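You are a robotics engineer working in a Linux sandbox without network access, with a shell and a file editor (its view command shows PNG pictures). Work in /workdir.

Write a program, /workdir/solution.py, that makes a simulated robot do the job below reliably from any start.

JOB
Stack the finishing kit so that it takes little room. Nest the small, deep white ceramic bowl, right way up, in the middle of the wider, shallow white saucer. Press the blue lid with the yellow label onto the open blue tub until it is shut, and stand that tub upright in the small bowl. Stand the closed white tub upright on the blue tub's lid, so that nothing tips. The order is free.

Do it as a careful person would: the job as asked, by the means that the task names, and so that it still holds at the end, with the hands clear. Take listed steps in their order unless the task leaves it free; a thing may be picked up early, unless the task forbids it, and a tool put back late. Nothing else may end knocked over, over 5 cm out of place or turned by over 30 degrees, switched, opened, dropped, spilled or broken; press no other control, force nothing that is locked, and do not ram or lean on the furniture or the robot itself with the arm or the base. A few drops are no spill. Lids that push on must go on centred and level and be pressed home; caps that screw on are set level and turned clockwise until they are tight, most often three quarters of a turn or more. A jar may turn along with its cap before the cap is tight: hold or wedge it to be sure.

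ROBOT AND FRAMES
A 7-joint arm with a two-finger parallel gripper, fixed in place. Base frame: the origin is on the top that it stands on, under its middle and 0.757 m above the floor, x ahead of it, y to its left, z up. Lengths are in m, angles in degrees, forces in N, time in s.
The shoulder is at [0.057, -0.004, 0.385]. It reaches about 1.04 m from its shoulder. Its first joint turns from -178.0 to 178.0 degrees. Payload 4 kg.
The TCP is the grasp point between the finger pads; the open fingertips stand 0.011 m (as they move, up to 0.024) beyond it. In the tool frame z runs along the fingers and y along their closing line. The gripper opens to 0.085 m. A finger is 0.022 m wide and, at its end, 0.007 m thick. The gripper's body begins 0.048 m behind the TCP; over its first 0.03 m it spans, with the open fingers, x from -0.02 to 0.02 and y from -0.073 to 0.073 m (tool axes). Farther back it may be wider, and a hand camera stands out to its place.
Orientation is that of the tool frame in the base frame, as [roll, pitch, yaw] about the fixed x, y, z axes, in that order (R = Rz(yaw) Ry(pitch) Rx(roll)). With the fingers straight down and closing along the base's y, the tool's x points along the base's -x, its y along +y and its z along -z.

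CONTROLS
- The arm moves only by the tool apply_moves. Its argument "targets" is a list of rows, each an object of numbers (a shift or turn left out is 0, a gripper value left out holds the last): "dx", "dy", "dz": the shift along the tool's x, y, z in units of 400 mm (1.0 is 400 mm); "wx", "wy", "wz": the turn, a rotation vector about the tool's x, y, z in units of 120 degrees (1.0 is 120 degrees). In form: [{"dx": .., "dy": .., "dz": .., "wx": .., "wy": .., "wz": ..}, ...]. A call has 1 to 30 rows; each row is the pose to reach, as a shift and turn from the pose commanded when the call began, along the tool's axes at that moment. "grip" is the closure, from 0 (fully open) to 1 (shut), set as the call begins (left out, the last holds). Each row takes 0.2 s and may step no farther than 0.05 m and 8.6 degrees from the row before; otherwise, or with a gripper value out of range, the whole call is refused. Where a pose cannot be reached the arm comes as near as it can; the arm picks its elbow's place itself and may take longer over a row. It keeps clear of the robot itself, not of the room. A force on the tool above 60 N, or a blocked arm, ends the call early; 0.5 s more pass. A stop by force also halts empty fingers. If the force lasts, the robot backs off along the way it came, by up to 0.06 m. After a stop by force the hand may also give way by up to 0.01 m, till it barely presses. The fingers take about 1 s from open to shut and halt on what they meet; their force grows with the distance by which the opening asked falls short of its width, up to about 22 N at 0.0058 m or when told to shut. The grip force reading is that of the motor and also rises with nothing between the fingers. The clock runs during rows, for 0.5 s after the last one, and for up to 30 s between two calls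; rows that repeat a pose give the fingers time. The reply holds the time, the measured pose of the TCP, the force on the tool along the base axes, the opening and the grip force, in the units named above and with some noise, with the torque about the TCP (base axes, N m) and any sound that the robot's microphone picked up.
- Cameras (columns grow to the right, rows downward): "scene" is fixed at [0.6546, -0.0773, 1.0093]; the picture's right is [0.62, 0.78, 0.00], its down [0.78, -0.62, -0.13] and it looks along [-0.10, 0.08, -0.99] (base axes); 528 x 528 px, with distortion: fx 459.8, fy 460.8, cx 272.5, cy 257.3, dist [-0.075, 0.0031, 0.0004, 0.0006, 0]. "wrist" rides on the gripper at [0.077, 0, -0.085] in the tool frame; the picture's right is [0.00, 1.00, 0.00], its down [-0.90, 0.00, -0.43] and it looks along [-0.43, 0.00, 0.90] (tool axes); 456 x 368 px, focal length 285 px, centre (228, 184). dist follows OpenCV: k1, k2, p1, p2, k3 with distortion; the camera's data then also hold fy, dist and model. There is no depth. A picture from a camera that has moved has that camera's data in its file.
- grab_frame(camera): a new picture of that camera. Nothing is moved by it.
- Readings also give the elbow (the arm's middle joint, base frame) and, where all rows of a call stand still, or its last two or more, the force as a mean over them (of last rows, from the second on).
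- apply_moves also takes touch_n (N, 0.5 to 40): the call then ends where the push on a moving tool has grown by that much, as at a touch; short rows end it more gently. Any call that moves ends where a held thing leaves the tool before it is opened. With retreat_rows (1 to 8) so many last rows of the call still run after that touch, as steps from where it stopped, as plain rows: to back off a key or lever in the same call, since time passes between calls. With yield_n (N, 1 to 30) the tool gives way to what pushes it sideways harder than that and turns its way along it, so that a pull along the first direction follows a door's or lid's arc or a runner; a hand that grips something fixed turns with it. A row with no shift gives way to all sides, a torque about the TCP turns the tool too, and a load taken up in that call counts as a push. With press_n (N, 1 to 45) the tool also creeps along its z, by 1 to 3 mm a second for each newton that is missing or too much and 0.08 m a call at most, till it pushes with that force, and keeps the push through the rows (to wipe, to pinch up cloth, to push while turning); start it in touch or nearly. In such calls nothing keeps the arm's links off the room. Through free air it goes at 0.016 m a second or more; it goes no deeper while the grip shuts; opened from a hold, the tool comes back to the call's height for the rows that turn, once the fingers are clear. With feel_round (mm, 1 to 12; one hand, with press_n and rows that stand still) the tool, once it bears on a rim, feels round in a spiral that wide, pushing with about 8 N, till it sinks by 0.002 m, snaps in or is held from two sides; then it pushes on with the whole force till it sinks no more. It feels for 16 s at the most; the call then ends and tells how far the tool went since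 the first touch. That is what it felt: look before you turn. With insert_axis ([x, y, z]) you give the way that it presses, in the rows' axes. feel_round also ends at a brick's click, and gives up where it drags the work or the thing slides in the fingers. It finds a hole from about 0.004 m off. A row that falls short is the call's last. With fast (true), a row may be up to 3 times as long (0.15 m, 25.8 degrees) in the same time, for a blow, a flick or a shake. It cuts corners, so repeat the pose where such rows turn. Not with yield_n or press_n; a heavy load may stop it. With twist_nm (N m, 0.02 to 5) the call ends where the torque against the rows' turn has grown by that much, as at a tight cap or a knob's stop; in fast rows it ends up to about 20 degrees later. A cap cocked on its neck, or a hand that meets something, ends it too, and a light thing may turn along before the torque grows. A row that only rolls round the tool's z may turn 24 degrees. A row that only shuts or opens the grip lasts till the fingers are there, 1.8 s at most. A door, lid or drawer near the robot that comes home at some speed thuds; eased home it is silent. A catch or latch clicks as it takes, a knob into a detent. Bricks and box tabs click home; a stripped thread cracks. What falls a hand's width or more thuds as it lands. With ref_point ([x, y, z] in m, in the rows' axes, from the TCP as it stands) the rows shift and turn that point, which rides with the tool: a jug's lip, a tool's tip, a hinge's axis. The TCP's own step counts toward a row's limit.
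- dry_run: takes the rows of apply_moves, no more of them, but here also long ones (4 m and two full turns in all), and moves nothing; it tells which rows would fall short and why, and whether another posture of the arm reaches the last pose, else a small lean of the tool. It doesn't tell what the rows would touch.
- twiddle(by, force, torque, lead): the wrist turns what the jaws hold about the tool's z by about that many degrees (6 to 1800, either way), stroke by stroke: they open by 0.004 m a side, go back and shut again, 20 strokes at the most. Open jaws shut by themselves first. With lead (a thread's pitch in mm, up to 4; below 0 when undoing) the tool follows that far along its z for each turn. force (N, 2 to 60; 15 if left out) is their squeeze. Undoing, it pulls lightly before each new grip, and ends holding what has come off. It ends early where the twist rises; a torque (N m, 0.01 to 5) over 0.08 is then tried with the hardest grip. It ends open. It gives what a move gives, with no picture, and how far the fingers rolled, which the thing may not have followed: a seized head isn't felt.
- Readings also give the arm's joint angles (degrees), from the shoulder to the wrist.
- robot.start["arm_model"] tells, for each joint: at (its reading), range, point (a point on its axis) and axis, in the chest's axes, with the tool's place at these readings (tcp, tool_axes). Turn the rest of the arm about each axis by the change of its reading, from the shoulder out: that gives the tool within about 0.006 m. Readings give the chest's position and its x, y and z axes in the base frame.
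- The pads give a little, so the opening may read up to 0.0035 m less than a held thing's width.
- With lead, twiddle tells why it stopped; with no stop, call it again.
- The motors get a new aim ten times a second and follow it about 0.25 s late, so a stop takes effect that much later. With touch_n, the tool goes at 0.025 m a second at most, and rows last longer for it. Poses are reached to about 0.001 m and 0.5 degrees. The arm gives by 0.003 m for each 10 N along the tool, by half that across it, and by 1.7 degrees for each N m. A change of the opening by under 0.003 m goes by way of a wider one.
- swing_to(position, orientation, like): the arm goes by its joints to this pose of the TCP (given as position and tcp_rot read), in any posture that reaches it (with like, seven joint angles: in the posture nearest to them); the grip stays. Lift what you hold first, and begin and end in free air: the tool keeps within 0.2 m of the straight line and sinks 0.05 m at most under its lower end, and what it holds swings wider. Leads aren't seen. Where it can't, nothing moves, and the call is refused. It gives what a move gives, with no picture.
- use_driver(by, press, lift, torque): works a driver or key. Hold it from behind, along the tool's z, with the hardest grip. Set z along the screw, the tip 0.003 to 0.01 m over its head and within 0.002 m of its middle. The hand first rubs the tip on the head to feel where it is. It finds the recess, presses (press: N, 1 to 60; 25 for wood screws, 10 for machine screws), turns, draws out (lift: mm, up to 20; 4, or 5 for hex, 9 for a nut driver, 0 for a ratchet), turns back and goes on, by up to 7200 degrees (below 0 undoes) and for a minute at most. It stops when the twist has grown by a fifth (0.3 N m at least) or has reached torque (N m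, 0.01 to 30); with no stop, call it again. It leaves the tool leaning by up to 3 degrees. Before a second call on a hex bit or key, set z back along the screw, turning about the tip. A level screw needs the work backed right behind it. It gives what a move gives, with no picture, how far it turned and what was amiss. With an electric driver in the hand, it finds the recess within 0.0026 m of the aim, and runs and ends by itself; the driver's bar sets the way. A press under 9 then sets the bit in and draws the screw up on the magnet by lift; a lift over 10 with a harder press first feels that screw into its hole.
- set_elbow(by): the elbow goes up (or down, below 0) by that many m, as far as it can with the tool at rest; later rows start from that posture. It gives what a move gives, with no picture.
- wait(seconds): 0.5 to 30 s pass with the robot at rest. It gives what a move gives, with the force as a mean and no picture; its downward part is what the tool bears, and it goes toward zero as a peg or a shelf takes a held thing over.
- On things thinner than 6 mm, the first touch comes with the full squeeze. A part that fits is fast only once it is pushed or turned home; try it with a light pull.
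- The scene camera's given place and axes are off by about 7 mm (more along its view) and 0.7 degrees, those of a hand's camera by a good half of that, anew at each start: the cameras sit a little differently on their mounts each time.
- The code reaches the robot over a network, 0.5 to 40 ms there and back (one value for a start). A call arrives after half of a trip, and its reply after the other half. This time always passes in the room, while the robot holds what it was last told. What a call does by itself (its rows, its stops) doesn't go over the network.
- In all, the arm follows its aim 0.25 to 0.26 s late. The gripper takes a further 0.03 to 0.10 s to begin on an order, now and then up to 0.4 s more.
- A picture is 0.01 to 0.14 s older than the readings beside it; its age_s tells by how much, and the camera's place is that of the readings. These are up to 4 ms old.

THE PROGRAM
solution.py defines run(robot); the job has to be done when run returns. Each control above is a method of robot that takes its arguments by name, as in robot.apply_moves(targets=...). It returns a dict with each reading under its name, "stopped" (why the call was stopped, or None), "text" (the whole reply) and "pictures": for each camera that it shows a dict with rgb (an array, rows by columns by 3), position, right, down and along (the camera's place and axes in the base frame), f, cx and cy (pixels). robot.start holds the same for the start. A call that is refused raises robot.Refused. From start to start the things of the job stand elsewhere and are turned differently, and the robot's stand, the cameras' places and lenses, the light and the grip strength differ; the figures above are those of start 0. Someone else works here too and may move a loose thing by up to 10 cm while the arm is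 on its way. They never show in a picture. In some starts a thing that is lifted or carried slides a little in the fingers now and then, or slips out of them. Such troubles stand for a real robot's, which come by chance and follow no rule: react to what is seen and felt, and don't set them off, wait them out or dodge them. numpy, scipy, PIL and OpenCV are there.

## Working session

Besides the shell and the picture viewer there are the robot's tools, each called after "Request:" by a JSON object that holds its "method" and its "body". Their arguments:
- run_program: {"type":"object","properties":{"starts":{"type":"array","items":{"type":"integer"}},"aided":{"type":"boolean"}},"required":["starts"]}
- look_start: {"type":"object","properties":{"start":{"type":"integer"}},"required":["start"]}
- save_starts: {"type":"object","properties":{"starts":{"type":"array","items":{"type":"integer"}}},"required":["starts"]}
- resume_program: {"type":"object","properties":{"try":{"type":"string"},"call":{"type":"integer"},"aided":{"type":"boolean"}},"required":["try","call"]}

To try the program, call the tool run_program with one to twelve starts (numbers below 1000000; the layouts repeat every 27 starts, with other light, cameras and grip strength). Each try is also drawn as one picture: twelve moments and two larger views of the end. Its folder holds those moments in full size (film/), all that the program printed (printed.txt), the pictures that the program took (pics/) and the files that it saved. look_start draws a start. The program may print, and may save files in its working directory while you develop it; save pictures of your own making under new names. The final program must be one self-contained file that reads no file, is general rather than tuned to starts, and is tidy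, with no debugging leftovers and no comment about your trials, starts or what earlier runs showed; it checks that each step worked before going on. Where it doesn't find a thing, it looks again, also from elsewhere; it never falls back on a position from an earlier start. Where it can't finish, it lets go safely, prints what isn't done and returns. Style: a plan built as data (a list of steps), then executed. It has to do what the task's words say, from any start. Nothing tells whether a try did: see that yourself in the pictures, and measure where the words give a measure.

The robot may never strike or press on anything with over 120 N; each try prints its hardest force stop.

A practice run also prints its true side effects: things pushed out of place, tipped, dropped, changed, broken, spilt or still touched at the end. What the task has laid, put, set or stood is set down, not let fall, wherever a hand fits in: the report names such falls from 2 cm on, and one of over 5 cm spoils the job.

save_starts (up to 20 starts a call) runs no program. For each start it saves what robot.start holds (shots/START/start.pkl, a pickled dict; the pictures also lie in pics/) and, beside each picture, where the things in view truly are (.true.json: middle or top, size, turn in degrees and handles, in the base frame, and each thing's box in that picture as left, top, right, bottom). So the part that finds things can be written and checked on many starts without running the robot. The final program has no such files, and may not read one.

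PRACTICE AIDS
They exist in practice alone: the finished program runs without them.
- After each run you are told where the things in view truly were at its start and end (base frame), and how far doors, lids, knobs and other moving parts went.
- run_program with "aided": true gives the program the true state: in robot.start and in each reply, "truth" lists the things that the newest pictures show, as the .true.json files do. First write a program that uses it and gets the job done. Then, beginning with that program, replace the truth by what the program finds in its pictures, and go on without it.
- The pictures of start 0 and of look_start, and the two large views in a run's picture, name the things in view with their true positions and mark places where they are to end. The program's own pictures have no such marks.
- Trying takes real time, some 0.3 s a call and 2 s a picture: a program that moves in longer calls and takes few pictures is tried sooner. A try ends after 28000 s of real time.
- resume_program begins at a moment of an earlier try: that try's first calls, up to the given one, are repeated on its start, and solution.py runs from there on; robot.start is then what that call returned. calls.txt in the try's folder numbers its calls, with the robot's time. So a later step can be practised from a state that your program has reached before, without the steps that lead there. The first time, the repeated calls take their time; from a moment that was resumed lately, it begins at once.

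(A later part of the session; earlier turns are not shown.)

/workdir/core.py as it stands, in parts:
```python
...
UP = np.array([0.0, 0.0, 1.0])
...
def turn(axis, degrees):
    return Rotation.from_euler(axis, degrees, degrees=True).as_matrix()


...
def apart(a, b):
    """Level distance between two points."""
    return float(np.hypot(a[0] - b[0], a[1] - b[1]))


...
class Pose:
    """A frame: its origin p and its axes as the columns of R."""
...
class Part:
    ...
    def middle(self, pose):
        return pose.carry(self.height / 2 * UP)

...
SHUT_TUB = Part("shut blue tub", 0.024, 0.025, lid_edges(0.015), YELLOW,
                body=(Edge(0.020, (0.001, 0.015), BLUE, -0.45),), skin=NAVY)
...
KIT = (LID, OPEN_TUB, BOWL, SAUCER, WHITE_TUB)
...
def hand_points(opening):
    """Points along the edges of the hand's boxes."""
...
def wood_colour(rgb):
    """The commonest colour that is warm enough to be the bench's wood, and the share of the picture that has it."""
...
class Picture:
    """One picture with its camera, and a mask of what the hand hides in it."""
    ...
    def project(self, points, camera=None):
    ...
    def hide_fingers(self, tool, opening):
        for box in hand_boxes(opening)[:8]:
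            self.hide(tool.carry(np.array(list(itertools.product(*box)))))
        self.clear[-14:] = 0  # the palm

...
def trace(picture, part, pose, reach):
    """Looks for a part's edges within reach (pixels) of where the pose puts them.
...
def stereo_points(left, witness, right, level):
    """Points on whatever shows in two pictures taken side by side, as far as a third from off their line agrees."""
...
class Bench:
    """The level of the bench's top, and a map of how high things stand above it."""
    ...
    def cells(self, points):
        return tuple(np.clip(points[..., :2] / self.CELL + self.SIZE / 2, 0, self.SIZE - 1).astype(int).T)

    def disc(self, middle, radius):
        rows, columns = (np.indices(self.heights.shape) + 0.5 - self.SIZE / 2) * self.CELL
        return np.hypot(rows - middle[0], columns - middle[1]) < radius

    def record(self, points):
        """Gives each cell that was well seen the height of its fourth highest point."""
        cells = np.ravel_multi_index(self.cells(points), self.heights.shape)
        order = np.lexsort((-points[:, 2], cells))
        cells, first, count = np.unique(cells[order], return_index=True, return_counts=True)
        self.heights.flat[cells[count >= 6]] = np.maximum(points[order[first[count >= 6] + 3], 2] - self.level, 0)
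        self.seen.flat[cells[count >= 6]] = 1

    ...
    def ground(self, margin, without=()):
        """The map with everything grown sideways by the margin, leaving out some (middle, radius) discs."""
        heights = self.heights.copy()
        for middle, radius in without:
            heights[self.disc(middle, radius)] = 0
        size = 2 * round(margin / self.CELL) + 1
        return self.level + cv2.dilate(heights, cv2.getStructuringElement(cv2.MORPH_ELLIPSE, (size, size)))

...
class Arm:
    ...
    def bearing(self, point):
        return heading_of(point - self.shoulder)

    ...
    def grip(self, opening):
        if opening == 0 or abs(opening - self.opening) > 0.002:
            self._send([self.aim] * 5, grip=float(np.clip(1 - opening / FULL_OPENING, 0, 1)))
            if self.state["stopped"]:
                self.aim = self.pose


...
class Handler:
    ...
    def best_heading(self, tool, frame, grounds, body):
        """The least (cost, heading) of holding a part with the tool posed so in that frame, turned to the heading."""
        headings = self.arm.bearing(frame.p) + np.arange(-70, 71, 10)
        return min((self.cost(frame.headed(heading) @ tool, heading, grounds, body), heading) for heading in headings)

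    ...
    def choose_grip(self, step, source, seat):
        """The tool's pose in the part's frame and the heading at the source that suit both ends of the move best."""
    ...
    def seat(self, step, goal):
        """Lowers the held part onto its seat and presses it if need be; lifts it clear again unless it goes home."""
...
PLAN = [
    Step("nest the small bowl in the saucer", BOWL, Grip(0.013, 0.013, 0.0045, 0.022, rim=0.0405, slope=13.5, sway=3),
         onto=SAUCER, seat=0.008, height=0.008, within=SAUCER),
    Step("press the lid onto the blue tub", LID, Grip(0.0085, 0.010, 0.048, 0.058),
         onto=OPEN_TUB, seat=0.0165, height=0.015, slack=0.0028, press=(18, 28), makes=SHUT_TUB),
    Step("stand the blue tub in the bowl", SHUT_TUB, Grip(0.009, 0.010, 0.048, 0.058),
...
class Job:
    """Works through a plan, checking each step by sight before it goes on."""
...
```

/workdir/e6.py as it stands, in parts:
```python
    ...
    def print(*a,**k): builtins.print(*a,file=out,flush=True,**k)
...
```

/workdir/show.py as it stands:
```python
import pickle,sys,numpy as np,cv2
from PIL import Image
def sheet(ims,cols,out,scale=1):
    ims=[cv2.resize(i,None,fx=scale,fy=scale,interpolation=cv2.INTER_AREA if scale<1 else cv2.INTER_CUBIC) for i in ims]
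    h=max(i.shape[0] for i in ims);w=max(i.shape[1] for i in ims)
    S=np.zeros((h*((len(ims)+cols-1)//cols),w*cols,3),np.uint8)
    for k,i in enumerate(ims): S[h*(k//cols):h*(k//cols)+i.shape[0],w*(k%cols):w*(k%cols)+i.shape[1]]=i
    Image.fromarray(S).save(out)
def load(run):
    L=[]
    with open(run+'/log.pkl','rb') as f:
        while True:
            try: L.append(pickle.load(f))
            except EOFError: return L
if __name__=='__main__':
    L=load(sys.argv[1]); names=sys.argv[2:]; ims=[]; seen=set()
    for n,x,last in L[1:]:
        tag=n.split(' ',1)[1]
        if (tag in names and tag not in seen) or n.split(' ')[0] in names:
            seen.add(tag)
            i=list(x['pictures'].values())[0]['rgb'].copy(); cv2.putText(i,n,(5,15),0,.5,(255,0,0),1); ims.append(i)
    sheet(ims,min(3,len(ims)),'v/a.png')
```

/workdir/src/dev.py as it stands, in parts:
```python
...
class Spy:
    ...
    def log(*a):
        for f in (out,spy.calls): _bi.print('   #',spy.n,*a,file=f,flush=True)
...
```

```bash
cd /workdir && cat > t40.py <<'E'
import pickle,sys,numpy as np,cv2
from core import *
from show import load,sheet
def views(run,nos):
    L=load('runs/'+run); D={n.split(' ')[0]:(x,last) for n,x,last in L[1:]}
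    mount,foot,_=pickle.load(open(f'runs/{run}/mount.pkl','rb')); out=[]
    for n in nos:
        x,last=D[str(n)]; d=x['pictures']['wrist']; p=Picture(d,wood_colour(d['rgb'])[0],mount)
        p.hide_fingers(Pose(last['position'],turn('xyz',last['tcp_rot'])),last['grip_width']); p.rgb=d['rgb']; p.truth=x['truth']; out.append(p)
    return out,foot[2]
def hm(points,level,c,half=.12):
    b=Bench(); b.level=level; b.record(points); i,j=b.cells(np.array(c)); k=int(half/.005)
    h=b.heights[i-k:i+k,j-k:j+k][::-1,::-1]; s=b.seen[i-k:i+k,j-k:j+k][::-1,::-1]
    im=cv2.applyColorMap((np.clip(h/.1,0,1)**.6*255).astype(np.uint8),cv2.COLORMAP_TURBO)[...,::-1].copy(); im[s==0]=128
    im=cv2.resize(im,(368,368),interpolation=cv2.INTER_NEAREST); cv2.circle(im,(184,184),int(.024/half*184),(255,255,255),1); cv2.circle(im,(184,184),int(.034/half*184),(255,0,255),1); return im
CASES=[('029_start69',(212,214,216)),('029_start223',(191,193,195)),('029_start218',(193,195,197)),('029_start242',(192,194,196))]
if __name__=='__main__':
    ims=[]
    for run,nos in CASES:
        V,level=views(run,nos); c=[t for t in V[0].truth if t['name']=='wax tub lid'][0]['centre']
        ims+=[V[0].rgb,V[2].rgb,hm(stereo_points(*V,level),level,c)]
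    sheet(ims,3,'v/a.png')
E
OMP_NUM_THREADS=1 python3 t40.py
```

```text
(no output)
```

View /workdir/v/a.png

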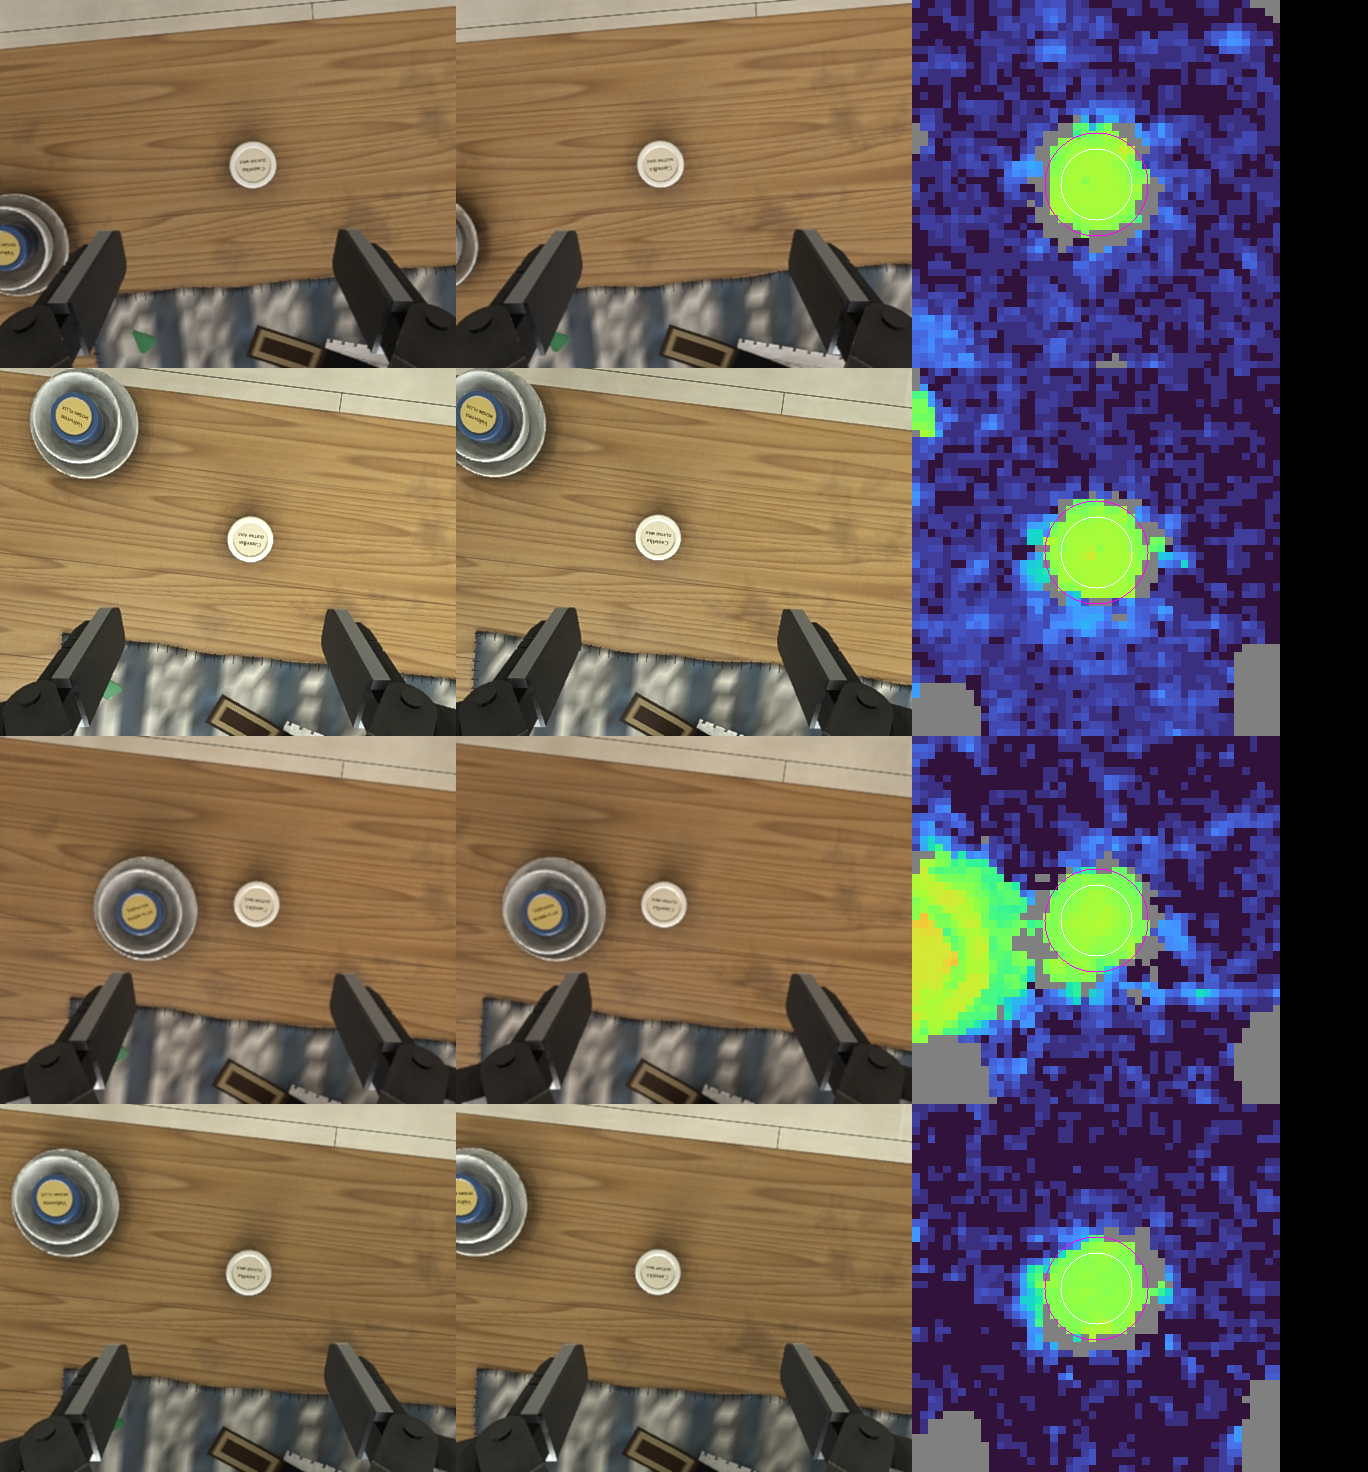

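```bash
cd /workdir && cat > t41.py <<'E'
import pickle,sys,glob,re,numpy as np
import core
from core import *
from show import load
def case(run):
    txt=open(run+'/out.txt').read().split('\n'); st=None
    with open(run+'/log.pkl','rb') as f: st=pickle.load(f)[1]
    class R: start=st
    j=Job(R,PLAN); j.bench.level=pickle.load(open(run+'/mount.pkl','rb'))[1][2]
    P={p.name:p for p in KIT+(SHUT_TUB,)}; last={}
    for l in txt:
        m=re.match(r'\s+# \d+ \w+ (?:recognise|find_again) ([a-z ]+) \[(.*?)\]',l)
        if m: last[P[m[1]]]=Pose(np.array(eval(m[2]))/1000)
        m=re.match(r'\s+# (\d+) GRIP ([a-z ]+) lean (-?\d+) swing (-?\d+)',l)
        if m:
            step=[s for s in PLAN if s.part.name==m[2]][0]; j.bench.heights=np.load(f'{run}/map{m[1]}.npz')['h']; j.lookout.places=dict(last)
            out=f'{run[5:]:14s} {m[2]:14s}'
            for w in (.010,.016,.020):
                def grounds(point):
                    discs=[(part.middle(pose),part.radius+w) for part,pose in j.lookout.places.items()]
                    return [j.bench.ground(margin,[d for d in discs if apart(d[0],point)<.02]) for margin in (.005,.02)]
                h=j.handler; h.grounds=grounds; src=last[step.part]; seat=Pose(last[step.onto].p+step.seat*UP)
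                tool,hd=h.choose_grip(step,src,seat); c=[h.best_heading(tool,f,grounds(f.p),hand_points(step.grip.wide)) for f in (src,seat)]
                out+=' | lean %2.0f sw %3.0f %3.0f c %.1f %.1f'%(np.degrees(np.arctan2(tool.R[0,2],np.hypot(*tool.R[1:,2]))),c[0][1]-j.arm.bearing(src.p),c[1][1]-j.arm.bearing(seat.p),c[0][0],c[1][0])
            print(out,flush=True)
if __name__=='__main__':
    from multiprocessing import Pool
    Pool(4).map(case,sorted(glob.glob('runs/029*')+glob.glob('runs/028*')+glob.glob('runs/024*')),1)
E
nproc; OMP_NUM_THREADS=1 OPENBLAS_NUM_THREADS=1 python3 t41.py | sort
```

```text
2
024_start220   blue lid       | lean  3 sw   0   0 c 0.0 0.0 | lean  3 sw   0   0 c 0.0 0.0 | lean  3 sw   0   0 c 0.0 0.0
024_start220   shut blue tub  | lean  0 sw   0   0 c 0.0 0.0 | lean  0 sw   0   0 c 0.0 0.0 | lean  0 sw   0   0 c 0.0 0.0
024_start220   small bowl     | lean 54 sw  10   0 c 0.1 0.0 | lean 54 sw  10   0 c 0.1 0.0 | lean 54 sw  10   0 c 0.1 0.0
024_start220   white tub      | lean  0 sw   0   0 c 0.0 0.0 | lean  0 sw   0   0 c 0.0 0.0 | lean  0 sw   0   0 c 0.0 0.0
024_start38    blue lid       | lean  0 sw -20   0 c 0.2 0.0 | lean  0 sw -20   0 c 0.2 0.0 | lean  0 sw -20   0 c 0.2 0.0
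024_start38    shut blue tub  | lean  0 sw   0   0 c 0.0 0.0 | lean  0 sw   0   0 c 0.0 0.0 | lean  0 sw   0   0 c 0.0 0.0
024_start38    shut blue tub  | lean  9 sw   0   0 c 0.2 0.0 | lean  0 sw   0   0 c 0.0 0.0 | lean  0 sw   0   0 c 0.0 0.0
024_start38    small bowl     | lean 33 sw -20  10 c 0.2 0.2 | lean 33 sw  20 -10 c 0.2 0.2 | lean 33 sw  20 -10 c 0.2 0.2
024_start38    white tub      | lean  0 sw -70   0 c 0.7 0.0 | lean  0 sw -20   0 c 0.2 0.0 | lean  0 sw -20   0 c 0.2 0.0
024_start69    blue lid       | lean  3 sw   0   0 c 0.0 0.0 | lean  0 sw   0   0 c 0.0 0.0 | lean  0 sw   0   0 c 0.0 0.0
024_start69    shut blue tub  | lean  9 sw -30   0 c 0.5 0.0 | lean  9 sw   0   0 c 0.0 0.0 | lean  9 sw   0   0 c 0.0 0.0
024_start69    small bowl     | lean 15 sw -10   0 c 0.1 0.0 | lean 15 sw -10   0 c 0.1 0.0 | lean 15 sw  10   0 c 0.1 0.0
024_start69    white tub      | lean 36 sw  70   0 c 3.6 0.0 | lean 18 sw  60   0 c 0.8 0.0 | lean  9 sw   0   0 c 0.0 0.0
024_start71    blue lid       | lean 18 sw   0   0 c 0.0 0.0 | lean 18 sw   0   0 c 0.0 0.0 | lean 18 sw   0   0 c 0.0 0.0
024_start71    shut blue tub  | lean 18 sw   0   0 c 0.0 0.0 | lean 18 sw   0   0 c 0.0 0.0 | lean 18 sw   0   0 c 0.0 0.0
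024_start71    small bowl     | lean  6 sw  10   0 c 0.1 0.0 | lean  6 sw  10   0 c 0.1 0.0 | lean  6 sw  10   0 c 0.1 0.0
024_start71    small bowl     | lean 15 sw  10   0 c 0.1 0.0 | lean 15 sw  10   0 c 0.1 0.0 | lean 15 sw  10   0 c 0.1 0.0
024_start71    white tub      | lean  0 sw  40   0 c 0.4 0.0 | lean  0 sw   0   0 c 0.0 0.0 | lean  0 sw   0   0 c 0.0 0.0
024_start72    blue lid       | lean 15 sw   0   0 c 0.0 0.0 | lean 15 sw   0   0 c 0.0 0.0 | lean 15 sw   0   0 c 0.0 0.0
024_start72    shut blue tub  | lean 18 sw   0   0 c 0.0 0.0 | lean 18 sw   0   0 c 0.0 0.0 | lean 18 sw   0   0 c 0.0 0.0
024_start72    small bowl     | lean 66 sw  10   0 c 0.1 0.0 | lean 66 sw  10   0 c 0.1 0.0 | lean 66 sw  10   0 c 0.1 0.0
024_start72    small bowl     | lean 66 sw  10   0 c 0.5 0.0 | lean 66 sw  10   0 c 0.5 0.0 | lean 66 sw  10   0 c 0.5 0.0
024_start72    small bowl     | lean 66 sw -10   0 c 0.1 0.0 | lean 66 sw -10   0 c 0.1 0.0 | lean 66 sw -10   0 c 0.1 0.0
024_start72    small bowl     | lean 66 sw -10   0 c 0.5 0.0 | lean 66 sw  10   0 c 0.5 0.0 | lean 66 sw  10   0 c 0.5 0.0
024_start72    small bowl     | lean 66 sw -10   0 c 0.5 0.0 | lean 66 sw -10   0 c 0.5 0.0 | lean 66 sw -10   0 c 0.5 0.0
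024_start72    white tub      | lean  3 sw   0   0 c 0.1 0.1 | lean  3 sw   0   0 c 0.0 0.1 | lean  3 sw   0   0 c 0.0 0.1
024_start75    blue lid       | lean 15 sw   0   0 c 0.0 0.0 | lean 15 sw   0   0 c 0.0 0.0 | lean 15 sw   0   0 c 0.0 0.0
024_start75    shut blue tub  | lean 18 sw  10   0 c 0.3 0.0 | lean 15 sw   0   0 c 0.0 0.0 | lean 15 sw   0   0 c 0.0 0.0
024_start75    small bowl     | lean  9 sw  30   0 c 0.3 0.0 | lean  9 sw  30   0 c 0.3 0.0 | lean  9 sw  30   0 c 0.3 0.0
024_start75    white tub      | lean  0 sw   0   0 c 0.0 0.0 | lean  0 sw   0   0 c 0.0 0.0 | lean  0 sw   0   0 c 0.0 0.0
024_start80    blue lid       | lean  0 sw   0   0 c 0.0 0.0 | lean  0 sw   0   0 c 0.0 0.0 | lean  0 sw   0   0 c 0.0 0.0
024_start80    shut blue tub  | lean 21 sw -20   0 c 0.2 0.1 | lean 21 sw -20   0 c 0.2 0.1 | lean 21 sw -20   0 c 0.2 0.1
024_start80    small bowl     | lean 30 sw -20   0 c 0.2 0.0 | lean 33 sw  10   0 c 0.1 0.0 | lean 33 sw  10   0 c 0.1 0.0
024_start80    white tub      | lean 42 sw -70   0 c 2.1 0.0 | lean 21 sw -50   0 c 0.5 0.0 | lean 21 sw -20   0 c 0.2 0.0
024_start93    blue lid       | lean 12 sw   0   0 c 0.2 0.0 | lean  6 sw   0   0 c 0.0 0.0 | lean  6 sw   0   0 c 0.0 0.0
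024_start93    shut blue tub  | lean  9 sw   0   0 c 0.0 0.0 | lean  9 sw   0   0 c 0.0 0.0 | lean  9 sw   0   0 c 0.0 0.0
024_start93    small bowl     | lean 54 sw  10 -10 c 0.1 0.1 | lean 54 sw  10 -10 c 0.1 0.1 | lean 54 sw  10 -10 c 0.1 0.1
024_start93    white tub      | lean  0 sw -10   0 c 0.1 0.0 | lean  0 sw   0   0 c 0.0 0.0 | lean  0 sw   0   0 c 0.0 0.0
028_start218   blue lid       | lean  0 sw  40   0 c 0.4 0.0 | lean  0 sw  40   0 c 0.4 0.0 | lean  0 sw  40   0 c 0.4 0.0
028_start218   shut blue tub  | lean  6 sw   0   0 c 0.0 0.0 | lean  6 sw   0   0 c 0.0 0.0 | lean  6 sw   0   0 c 0.0 0.0
028_start218   small bowl     | lean 33 sw  10   0 c 0.1 0.0 | lean 33 sw  10   0 c 0.1 0.0 | lean 33 sw  10   0 c 0.1 0.0
028_start218   white tub      | lean 27 sw -60   0 c 1.6 0.0 | lean 15 sw -70   0 c 0.7 0.0 | lean  6 sw -40   0 c 0.4 0.0
028_start221   blue lid       | lean  6 sw   0   0 c 0.1 0.0 | lean  0 sw   0   0 c 0.0 0.0 | lean  0 sw   0   0 c 0.0 0.0
028_start221   shut blue tub  | lean  0 sw   0   0 c 0.0 0.0 | lean  0 sw   0   0 c 0.0 0.0 | lean  0 sw   0   0 c 0.0 0.0
028_start221   small bowl     | lean 39 sw  10   0 c 0.1 0.0 | lean 39 sw  10   0 c 0.1 0.0 | lean 39 sw  10   0 c 0.1 0.0
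028_start221   white tub      | lean  0 sw -20   0 c 0.2 0.0 | lean  0 sw -20   0 c 0.2 0.0 | lean  0 sw -20   0 c 0.2 0.0
028_start223   blue lid       | lean  0 sw   0   0 c 0.0 0.0 | lean  0 sw   0   0 c 0.0 0.0 | lean  0 sw   0   0 c 0.0 0.0
028_start223   shut blue tub  | lean 30 sw   0   0 c 0.0 0.0 | lean 30 sw   0   0 c 0.0 0.0 | lean 30 sw   0   0 c 0.0 0.0
028_start223   small bowl     | lean 27 sw  10  10 c 0.1 0.1 | lean 27 sw  10  10 c 0.1 0.1 | lean 27 sw  10  10 c 0.1 0.1
028_start223   white tub      | lean 57 sw  70   0 c 3.4 0.0 | lean 30 sw -30   0 c 0.3 0.0 | lean 30 sw   0   0 c 0.0 0.0
028_start225   blue lid       | lean 27 sw   0   0 c 0.0 0.0 | lean 27 sw   0   0 c 0.0 0.0 | lean 27 sw   0   0 c 0.0 0.0
028_start225   shut blue tub  | lean 27 sw   0   0 c 0.0 0.0 | lean 27 sw   0   0 c 0.0 0.0 | lean 27 sw   0   0 c 0.0 0.0
028_start225   small bowl     | lean  6 sw  10   0 c 0.1 0.0 | lean  6 sw  10   0 c 0.1 0.0 | lean  6 sw  10   0 c 0.1 0.0
028_start225   white tub      | lean  0 sw   0   0 c 0.0 0.0 | lean  0 sw   0   0 c 0.0 0.0 | lean  0 sw   0   0 c 0.0 0.0
028_start231   blue lid       | lean  0 sw  20   0 c 0.3 0.0 | lean  0 sw   0   0 c 0.0 0.0 | lean  0 sw   0   0 c 0.0 0.0
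028_start231   shut blue tub  | lean  9 sw -30   0 c 0.3 0.0 | lean  9 sw   0   0 c 0.0 0.0 | lean  9 sw   0   0 c 0.0 0.0
028_start231   small bowl     | lean  6 sw -40 -10 c 0.5 0.1 | lean 15 sw -10   0 c 0.1 0.0 | lean 15 sw  10   0 c 0.1 0.0
028_start231   white tub      | lean 30 sw  30   0 c 5.5 0.0 | lean  9 sw -30   0 c 0.4 0.0 | lean  9 sw   0   0 c 0.0 0.0
028_start242   blue lid       | lean  0 sw -10   0 c 0.1 0.0 | lean  0 sw   0   0 c 0.0 0.0 | lean  0 sw   0   0 c 0.0 0.0
028_start242   shut blue tub  | lean 21 sw -30   0 c 0.3 0.0 | lean 21 sw -20   0 c 0.2 0.0 | lean 21 sw -20   0 c 0.2 0.0
028_start242   small bowl     | lean 33 sw -10   0 c 0.1 0.0 | lean 33 sw -10   0 c 0.1 0.0 | lean 33 sw  10   0 c 0.1 0.0
028_start242   white tub      | lean 48 sw -70   0 c 7.7 0.0 | lean 33 sw -50   0 c 1.8 0.0 | lean 24 sw   0   0 c 1.2 0.0
029_start218   blue lid       | lean  0 sw  70   0 c 0.9 0.0 | lean  0 sw  40   0 c 0.4 0.0 | lean  0 sw  40   0 c 0.4 0.0
029_start218   shut blue tub  | lean 12 sw  30   0 c 0.4 0.0 | lean  9 sw  10   0 c 0.2 0.0 | lean  6 sw   0   0 c 0.1 0.0
029_start218   small bowl     | lean 33 sw  10   0 c 0.1 0.0 | lean 33 sw  10   0 c 0.1 0.0 | lean 33 sw  10   0 c 0.1 0.0
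029_start218   white tub      | lean 33 sw -70   0 c 1.9 0.0 | lean  9 sw -50   0 c 0.8 0.0 | lean  9 sw -50   0 c 0.5 0.0
029_start223   blue lid       | lean  0 sw   0   0 c 0.0 0.0 | lean  0 sw   0   0 c 0.0 0.0 | lean  0 sw   0   0 c 0.0 0.0
029_start223   shut blue tub  | lean 30 sw   0   0 c 0.0 0.0 | lean 30 sw   0   0 c 0.0 0.0 | lean 30 sw   0   0 c 0.0 0.0
029_start223   small bowl     | lean 27 sw  10  10 c 0.1 0.1 | lean 27 sw  10  10 c 0.1 0.1 | lean 27 sw  10  10 c 0.1 0.1
029_start223   white tub      | lean 36 sw  20   0 c 3.7 0.0 | lean 30 sw -40   0 c 0.4 0.0 | lean 30 sw   0   0 c 0.0 0.0
029_start242   blue lid       | lean  0 sw   0   0 c 0.0 0.0 | lean  0 sw   0   0 c 0.0 0.0 | lean  0 sw   0   0 c 0.0 0.0
029_start242   shut blue tub  | lean 24 sw -20   0 c 0.3 0.0 | lean 24 sw -20   0 c 0.2 0.0 | lean 24 sw -20   0 c 0.2 0.0
029_start242   small bowl     | lean 33 sw -10   0 c 0.1 0.0 | lean 33 sw -10   0 c 0.1 0.0 | lean 33 sw  10   0 c 0.1 0.0
029_start242   white tub      | lean 21 sw -70   0 c 1.2 0.0 | lean 21 sw -70   0 c 0.7 0.0 | lean 21 sw   0   0 c 0.0 0.0
029_start69    blue lid       | lean  0 sw   0   0 c 0.0 0.0 | lean  0 sw   0   0 c 0.0 0.0 | lean  0 sw   0   0 c 0.0 0.0
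029_start69    shut blue tub  | lean  0 sw   0   0 c 0.0 0.1 | lean  0 sw   0   0 c 0.0 0.1 | lean  0 sw   0   0 c 0.0 0.1
029_start69    small bowl     | lean 15 sw   0   0 c 0.1 0.0 | lean 12 sw  10   0 c 0.1 0.0 | lean 12 sw  10   0 c 0.1 0.0
029_start69    small bowl     | lean 42 sw  30   0 c 0.3 0.0 | lean 15 sw -10   0 c 0.1 0.0 | lean 15 sw -10   0 c 0.1 0.0
029_start69    white tub      | lean 42 sw  20   0 c 6.9 0.0 | lean 24 sw -50   0 c 1.8 0.0 | lean  9 sw   0   0 c 0.0 0.0
```

```bash
cd /workdir && cat > t42.py <<'E'
import json,glob,numpy as np
from core import turn
rows=[]
for s in range(27):
    T={}
    for f in glob.glob(f'shots/{s}/**/*.true.json',recursive=True):
        d=json.load(open(f)); d=d if isinstance(d,list) else d.get('things',d)
        for t in d: T[t['name']]=t
    if s==0: print(list(T.values())[0],list(T))
    R={'dip dish':.0425,'trinket dish':.055,'flux tub':.02,'flux tub lid':.024,'wax tub lid':.024}
    out=[]
    for n,r in R.items():
        if n not in T: continue
        c=np.array(T[n]['centre'][:2]); best=(9,'')
        for m,t in T.items():
            if m==n or {m,n}=={'wax tub','wax tub lid'} or t['centre'][2]<-.002 or t['size'][2]<.006 or max(t['size'])>.9: continue
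            if m in R or m=='wax tub': g=np.hypot(*(c-t['centre'][:2]))-R.get(m,.024)-r
            else:
                l=turn('z',-t.get('yaw',t.get('turn',0)))[:2,:2]@(c-t['centre'][:2]); g=np.hypot(*np.maximum(np.abs(l)-np.array(t['size'][:2])/2,0))-r
            best=min(best,(g,m))
        if best[0]<.035: out.append(f'{n}~{best[1]} {best[0]*1000:.0f}')
    print(s,out)
E
python3 t42.py | cut -c1-420
```

```text
{'name': 'dip dish', 'centre': [0.84, -0.078, 0.015], 'size': [0.085, 0.083, 0.03], 'yaw': -100.0, 'tilt': 0, 'foot_top_z': [0.0, 0.03], 'box': [308, 368, 349, 410]} ['dip dish', 'trinket dish', 'flux tub', 'wax tub', 'flux tub lid', 'wax tub lid']
0 ['flux tub~flux tub lid 18', 'flux tub lid~flux tub 18']Traceback (most recent call last):
  File "/workdir/t42.py", line 16, in <module>
    if m==n or {m,n}=={'wax tub','wax tub lid'} or t['centre'][2]<-.002 or t['size'][2]<.006 or max(t['size'])>.9: continue
                                                                           ~^^^^^^^^
KeyError: 'size'
```

```bash
cd /workdir && sed -i "s/if m==n or {m,n}/if 'size' not in t or m==n or {m,n}/" t42.py && python3 t42.py | cut -c1-300 | tail -27
```

```text
0 ['flux tub~flux tub lid 18', 'flux tub lid~flux tub 18']
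1 ['flux tub~rosewood offcut 31']
2 ['flux tub~flux tub lid 26', 'flux tub lid~flux tub 26']
3 []
4 []
5 ['flux tub~flux tub lid 22', 'flux tub lid~flux tub 22']
6 ['flux tub~rosewood offcut 35']
7 []
8 []
9 []
10 ['flux tub~flux tub lid 20', 'flux tub lid~flux tub 20']
11 []
12 ['flux tub~flux tub lid 27', 'flux tub lid~flux tub 27']
13 ['flux tub~flux tub lid 29', 'flux tub lid~flux tub 29']
14 ['flux tub~flux tub lid 28', 'flux tub lid~flux tub 28']
15 []
16 []
17 []
18 []
19 ['flux tub~flux tub lid 30', 'flux tub lid~flux tub 30']
20 ['flux tub~rosewood offcut 27']
21 ['flux tub~flux tub lid 24', 'flux tub lid~flux tub 24']
22 ['flux tub~flux tub lid 23', 'flux tub lid~flux tub 23']
23 ['flux tub~flux tub lid 33', 'flux tub lid~flux tub 33']
24 []
25 []
26 []
```

```bash
cd /workdir && cat > t43.py <<'E'
import pickle,sys,glob,numpy as np
from core import *
from show import load
for run in sorted(glob.glob('runs/029*')+glob.glob('runs/028*')+glob.glob('runs/024*')):
    L=load(run); T={}
    for n,x,last in L:
        for t in x.get('truth',[]):
            if 'size' in t: T.setdefault(t['name'],t)
    maps=[np.load(f)['h'] for f in sorted(glob.glob(run+'/map*.npz'),key=lambda f:int(f.split('map')[1][:-4]))]
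    b=Bench(); out=[]
    for n,t in T.items():
        top=t['centre'][2]+t['size'][2]/2
        if top>.03 and max(t['size'])<.3 and 'tub' not in n and 'dish' not in n:
            d=b.disc(t['centre'],max(t['size'][:2])/2+.005); out.append(f"{n} {top*1000:.0f}:"+'/'.join('%.0f'%(m[d].max()*1000) for m in maps))
    print(run[5:],'; '.join(out))
E
OMP_NUM_THREADS=1 python3 t43.py | cut -c1-330
```

```text
024_start220 brown flux dauber 70:66/65/65/65; wiring jig 36:37/37/37/37; guitar jack plug 46:0/11/11/11; grey oil dauber 70:0/0/0/0; soldering iron 128:0/0/0/0; soldering iron rest 40:0/0/0/0; white wax dauber 70:0/0/0/0; input jack plug 235:0/0/0/0
024_start38 brown flux dauber 70:63/69/60/60/60; wiring jig 36:31/39/39/39/39; guitar jack plug 46:0/21/21/21/21; grey oil dauber 70:0/0/0/0/0; soldering iron 128:0/0/0/0/0; soldering iron rest 40:11/11/11/11/11; white wax dauber 70:0/0/0/0/0; input jack plug 235:0/0/0/0/0
024_start69 guitar jack plug 43:0/0/0/0; wiring jig 33:35/34/32/32; brown flux dauber 67:68/42/60/60; grey oil dauber 67:0/71/71/71; soldering iron 124:0/46/46/46; soldering iron rest 37:24/46/46/46; white wax dauber 67:0/23/23/23; practice amplifier 190:0/62/62/62; soldering station 73:0/92/92/92
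024_start71 guitar jack plug 46:9/9/9/9/9; brown flux dauber 70:22/41/73/69/69; wiring jig 36:37/37/38/38/38; grey oil dauber 70:23/23/71/71/71; soldering iron 128:0/0/40/40/40; soldering iron rest 40:0/0/44/44/44; white wax dauber 70:7/7/65/65/65; input jack plug 235:0/0/0/0/0
024_start72 brown flux dauber 70:72/71/70/73/72/71/67/69; wiring jig 36:35/33/33/36/33/33/37/37; guitar jack plug 46:0/0/0/0/0/15/15/15; grey oil dauber 70:0/0/0/0/0/71/71/71; soldering iron 128:0/0/0/0/0/16/16/16; soldering iron rest 40:49/49/49/49/49/40/40/40; white wax dauber 70:0/0/0/0/0/71/71/71
024_start75 guitar jack plug 46:0/0/0/0; brown flux dauber 70:46/69/69/69; wiring jig 36:29/33/33/33; grey oil dauber 70:10/50/50/50; soldering iron 128:0/24/24/24; soldering iron rest 40:0/46/46/46; white wax dauber 70:0/0/0/0
024_start80 guitar jack plug 43:0/0/0/0; brown flux dauber 67:71/68/47/47; wiring jig 33:35/38/35/35; grey oil dauber 67:14/69/69/69; soldering iron 124:0/45/46/46; soldering iron rest 37:13/45/46/46; white wax dauber 67:0/70/70/70; input jack plug 232:0/0/0/0; practice amplifier 190:0/59/59/59; soldering station 73:0/96/96/96
024_start93 guitar jack plug 46:0/0/0/0; brown flux dauber 70:66/70/69/69; wiring jig 36:31/32/33/33; grey oil dauber 70:0/75/75/75; soldering iron 128:0/0/0/0; soldering iron rest 40:0/40/40/40; white wax dauber 70:0/16/16/16
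028_start218 input jack plug 232:0/0/0/0; practice amplifier 190:0/0/0/0; white wax dauber 67:0/0/0/0; grey oil dauber 67:16/73/73/73; soldering station 73:0/0/0/0; soldering iron 124:0/40/40/40; brown flux dauber 67:69/69/70/70; wiring jig 33:32/33/32/32; guitar jack plug 43:0/0/0/0; soldering iron rest 37:10/40/40/40
028_start221 brown flux dauber 70:75/71/69/69; wiring jig 36:37/36/35/35; guitar jack plug 46:0/0/0/0; grey oil dauber 70:0/65/65/65; soldering iron 128:0/0/0/0; soldering iron rest 40:0/19/19/19; white wax dauber 70:0/2/2/2
028_start223 brown flux dauber 67:68/70/69/69; wiring jig 33:35/31/31/31; guitar jack plug 43:0/0/0/0; grey oil dauber 67:13/69/67/67; soldering iron 124:0/43/46/46; soldering iron rest 37:4/43/46/46; white wax dauber 67:0/70/70/70; input jack plug 232:0/0/0/0
028_start225 brown flux dauber 70:73/71/70/70; wiring jig 36:38/36/38/38; guitar jack plug 46:0/13/13/13; grey oil dauber 70:0/68/68/68; soldering iron 128:0/0/0/0; soldering iron rest 40:0/45/45/45; white wax dauber 70:0/75/75/75
028_start231 input jack plug 232:0/0/0/0; grey oil dauber 67:0/68/67/67; wiring jig 33:33/35/36/36; white wax dauber 67:0/23/23/23; soldering iron 124:0/47/43/43; guitar jack plug 43:0/0/0/0; practice amplifier 190:0/69/69/69; brown flux dauber 67:69/72/72/72; soldering iron rest 37:37/47/43/43; soldering station 73:0/96/96/96
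028_start242 brown flux dauber 67:64/71/67/67; wiring jig 33:35/37/33/33; grey oil dauber 67:17/70/70/70; soldering iron 124:0/46/44/44; guitar jack plug 43:0/0/0/0; soldering iron rest 37:24/46/49/49; white wax dauber 67:0/36/36/36; input jack plug 232:0/0/0/0; practice amplifier 190:0/64/64/64; soldering station 73:0/98/98/98
029_start218 input jack plug 232:0/0/0/0; practice amplifier 190:0/0/0/0; white wax dauber 67:0/0/0/0; grey oil dauber 67:14/73/73/73; soldering station 73:0/0/0/0; soldering iron 124:0/42/42/42; brown flux dauber 67:69/70/71/71; wiring jig 33:32/33/36/36; guitar jack plug 43:0/0/0/0; soldering iron rest 37:12/45/45/45
029_start223 brown flux dauber 67:69/70/70/70; wiring jig 33:33/32/32/32; guitar jack plug 43:0/0/0/0; grey oil dauber 67:14/68/69/69; soldering iron 124:0/46/47/47; input jack plug 232:0/0/0/0; soldering iron rest 37:6/46/47/47; white wax dauber 67:0/70/70/70
029_start242 brown flux dauber 67:66/70/66/66; wiring jig 33:38/41/33/33; grey oil dauber 67:23/70/70/70; soldering iron 124:0/46/45/45; guitar jack plug 43:0/0/0/0; soldering iron rest 37:26/46/45/45; input jack plug 232:0/0/0/0; white wax dauber 67:0/69/69/69; practice amplifier 190:0/57/57/57; soldering station 73:0/95/95/95
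029_start69 guitar jack plug 43:0/0/3/3/3; wiring jig 33:32/42/33/35/35; brown flux dauber 67:69/71/69/13/15; grey oil dauber 67:0/0/69/69/69; soldering iron 124:0/0/45/47/47; soldering iron rest 37:16/16/45/47/47; white wax dauber 67:0/0/17/17/17; practice amplifier 190:0/0/70/70/70; soldering station 73:0/0/90/90/90
```

```bash
cd /workdir && cat > t44.py <<'E'
from t40 import *
import re
run='029_start69'
nos=[int(l.split()[0]) for l in open(f'runs/{run}/trace.txt') if 'pic wrist survey' in l]
nos=[n for n in nos if 130<n<225]
V,level=views(run,nos); ims=[]
c=np.array([.757,-.142,.06]); b=Bench()
for k in range(0,len(V),3):
    t=[t['centre'] for t in V[k].truth if t['name']=='brown flux dauber']
    P=stereo_points(*V[k:k+3],level); b.level=level; b.record(P); near=P[np.hypot(*(P[:,:2]-c[:2]).T)<.015]
    print(nos[k],t,[v.project(c).round() for v in V[k:k+3]],len(near),np.sort(near[:,2])[-4:].round(3),b.heights[b.disc(c,.015)].max().round(3))
    if len(near): ims+=[V[k].rgb,V[k+2].rgb,hm(P,level,c,.06)]
sheet(ims[:12],3,'v/a.png',.8)
E
OMP_NUM_THREADS=1 python3 t44.py
```

```text
132 [[0.757, -0.142, 0.032]] [array([311.,  48.]), array([420., -15.]), array([398., -40.])] 32 [0.004 0.005 0.016 0.019] 0.006
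139 [[0.757, -0.142, 0.032]] [array([359., -15.]), array([417., -11.]), array([396., -35.])] 310 [0.006 0.006 0.007 0.007] 0.009
166 [[0.757, -0.142, 0.032]] [array([354., -10.]), array([416., -10.]), array([394., -36.])] 277 [0.008 0.008 0.009 0.009] 0.011
172 [[0.757, -0.142, 0.032]] [array([357., -11.]), array([ 16., 214.]), array([ -6., 193.])] 136 [0.01 0.01 0.01 0.01] 0.012
180 [[0.757, -0.142, 0.032]] [array([-38., 214.]), array([ 17., 214.]), array([ -3., 194.])] 448 [0.014 0.014 0.015 0.016] 0.015
204 [[0.757, -0.142, 0.032]] [array([-37., 215.]), array([-68., 310.]), array([-83., 296.])] 0 [] 0.015
210 [] [array([-105.,  310.]), array([-212.,  381.]), array([-236.,  358.])] 0 [] 0.015
216 [] [array([-266.,  377.]), array([ 17., 216.]), array([ -3., 194.])] 0 [] 0.015Traceback (most recent call last):
  File "/workdir/t44.py", line 10, in <module>
    P=stereo_points(*V[k:k+3],level); b.level=level; b.record(P); near=P[np.hypot(*(P[:,:2]-c[:2]).T)<.015]
TypeError: stereo_points() missing 2 required positional arguments: 'right' and 'level'
```

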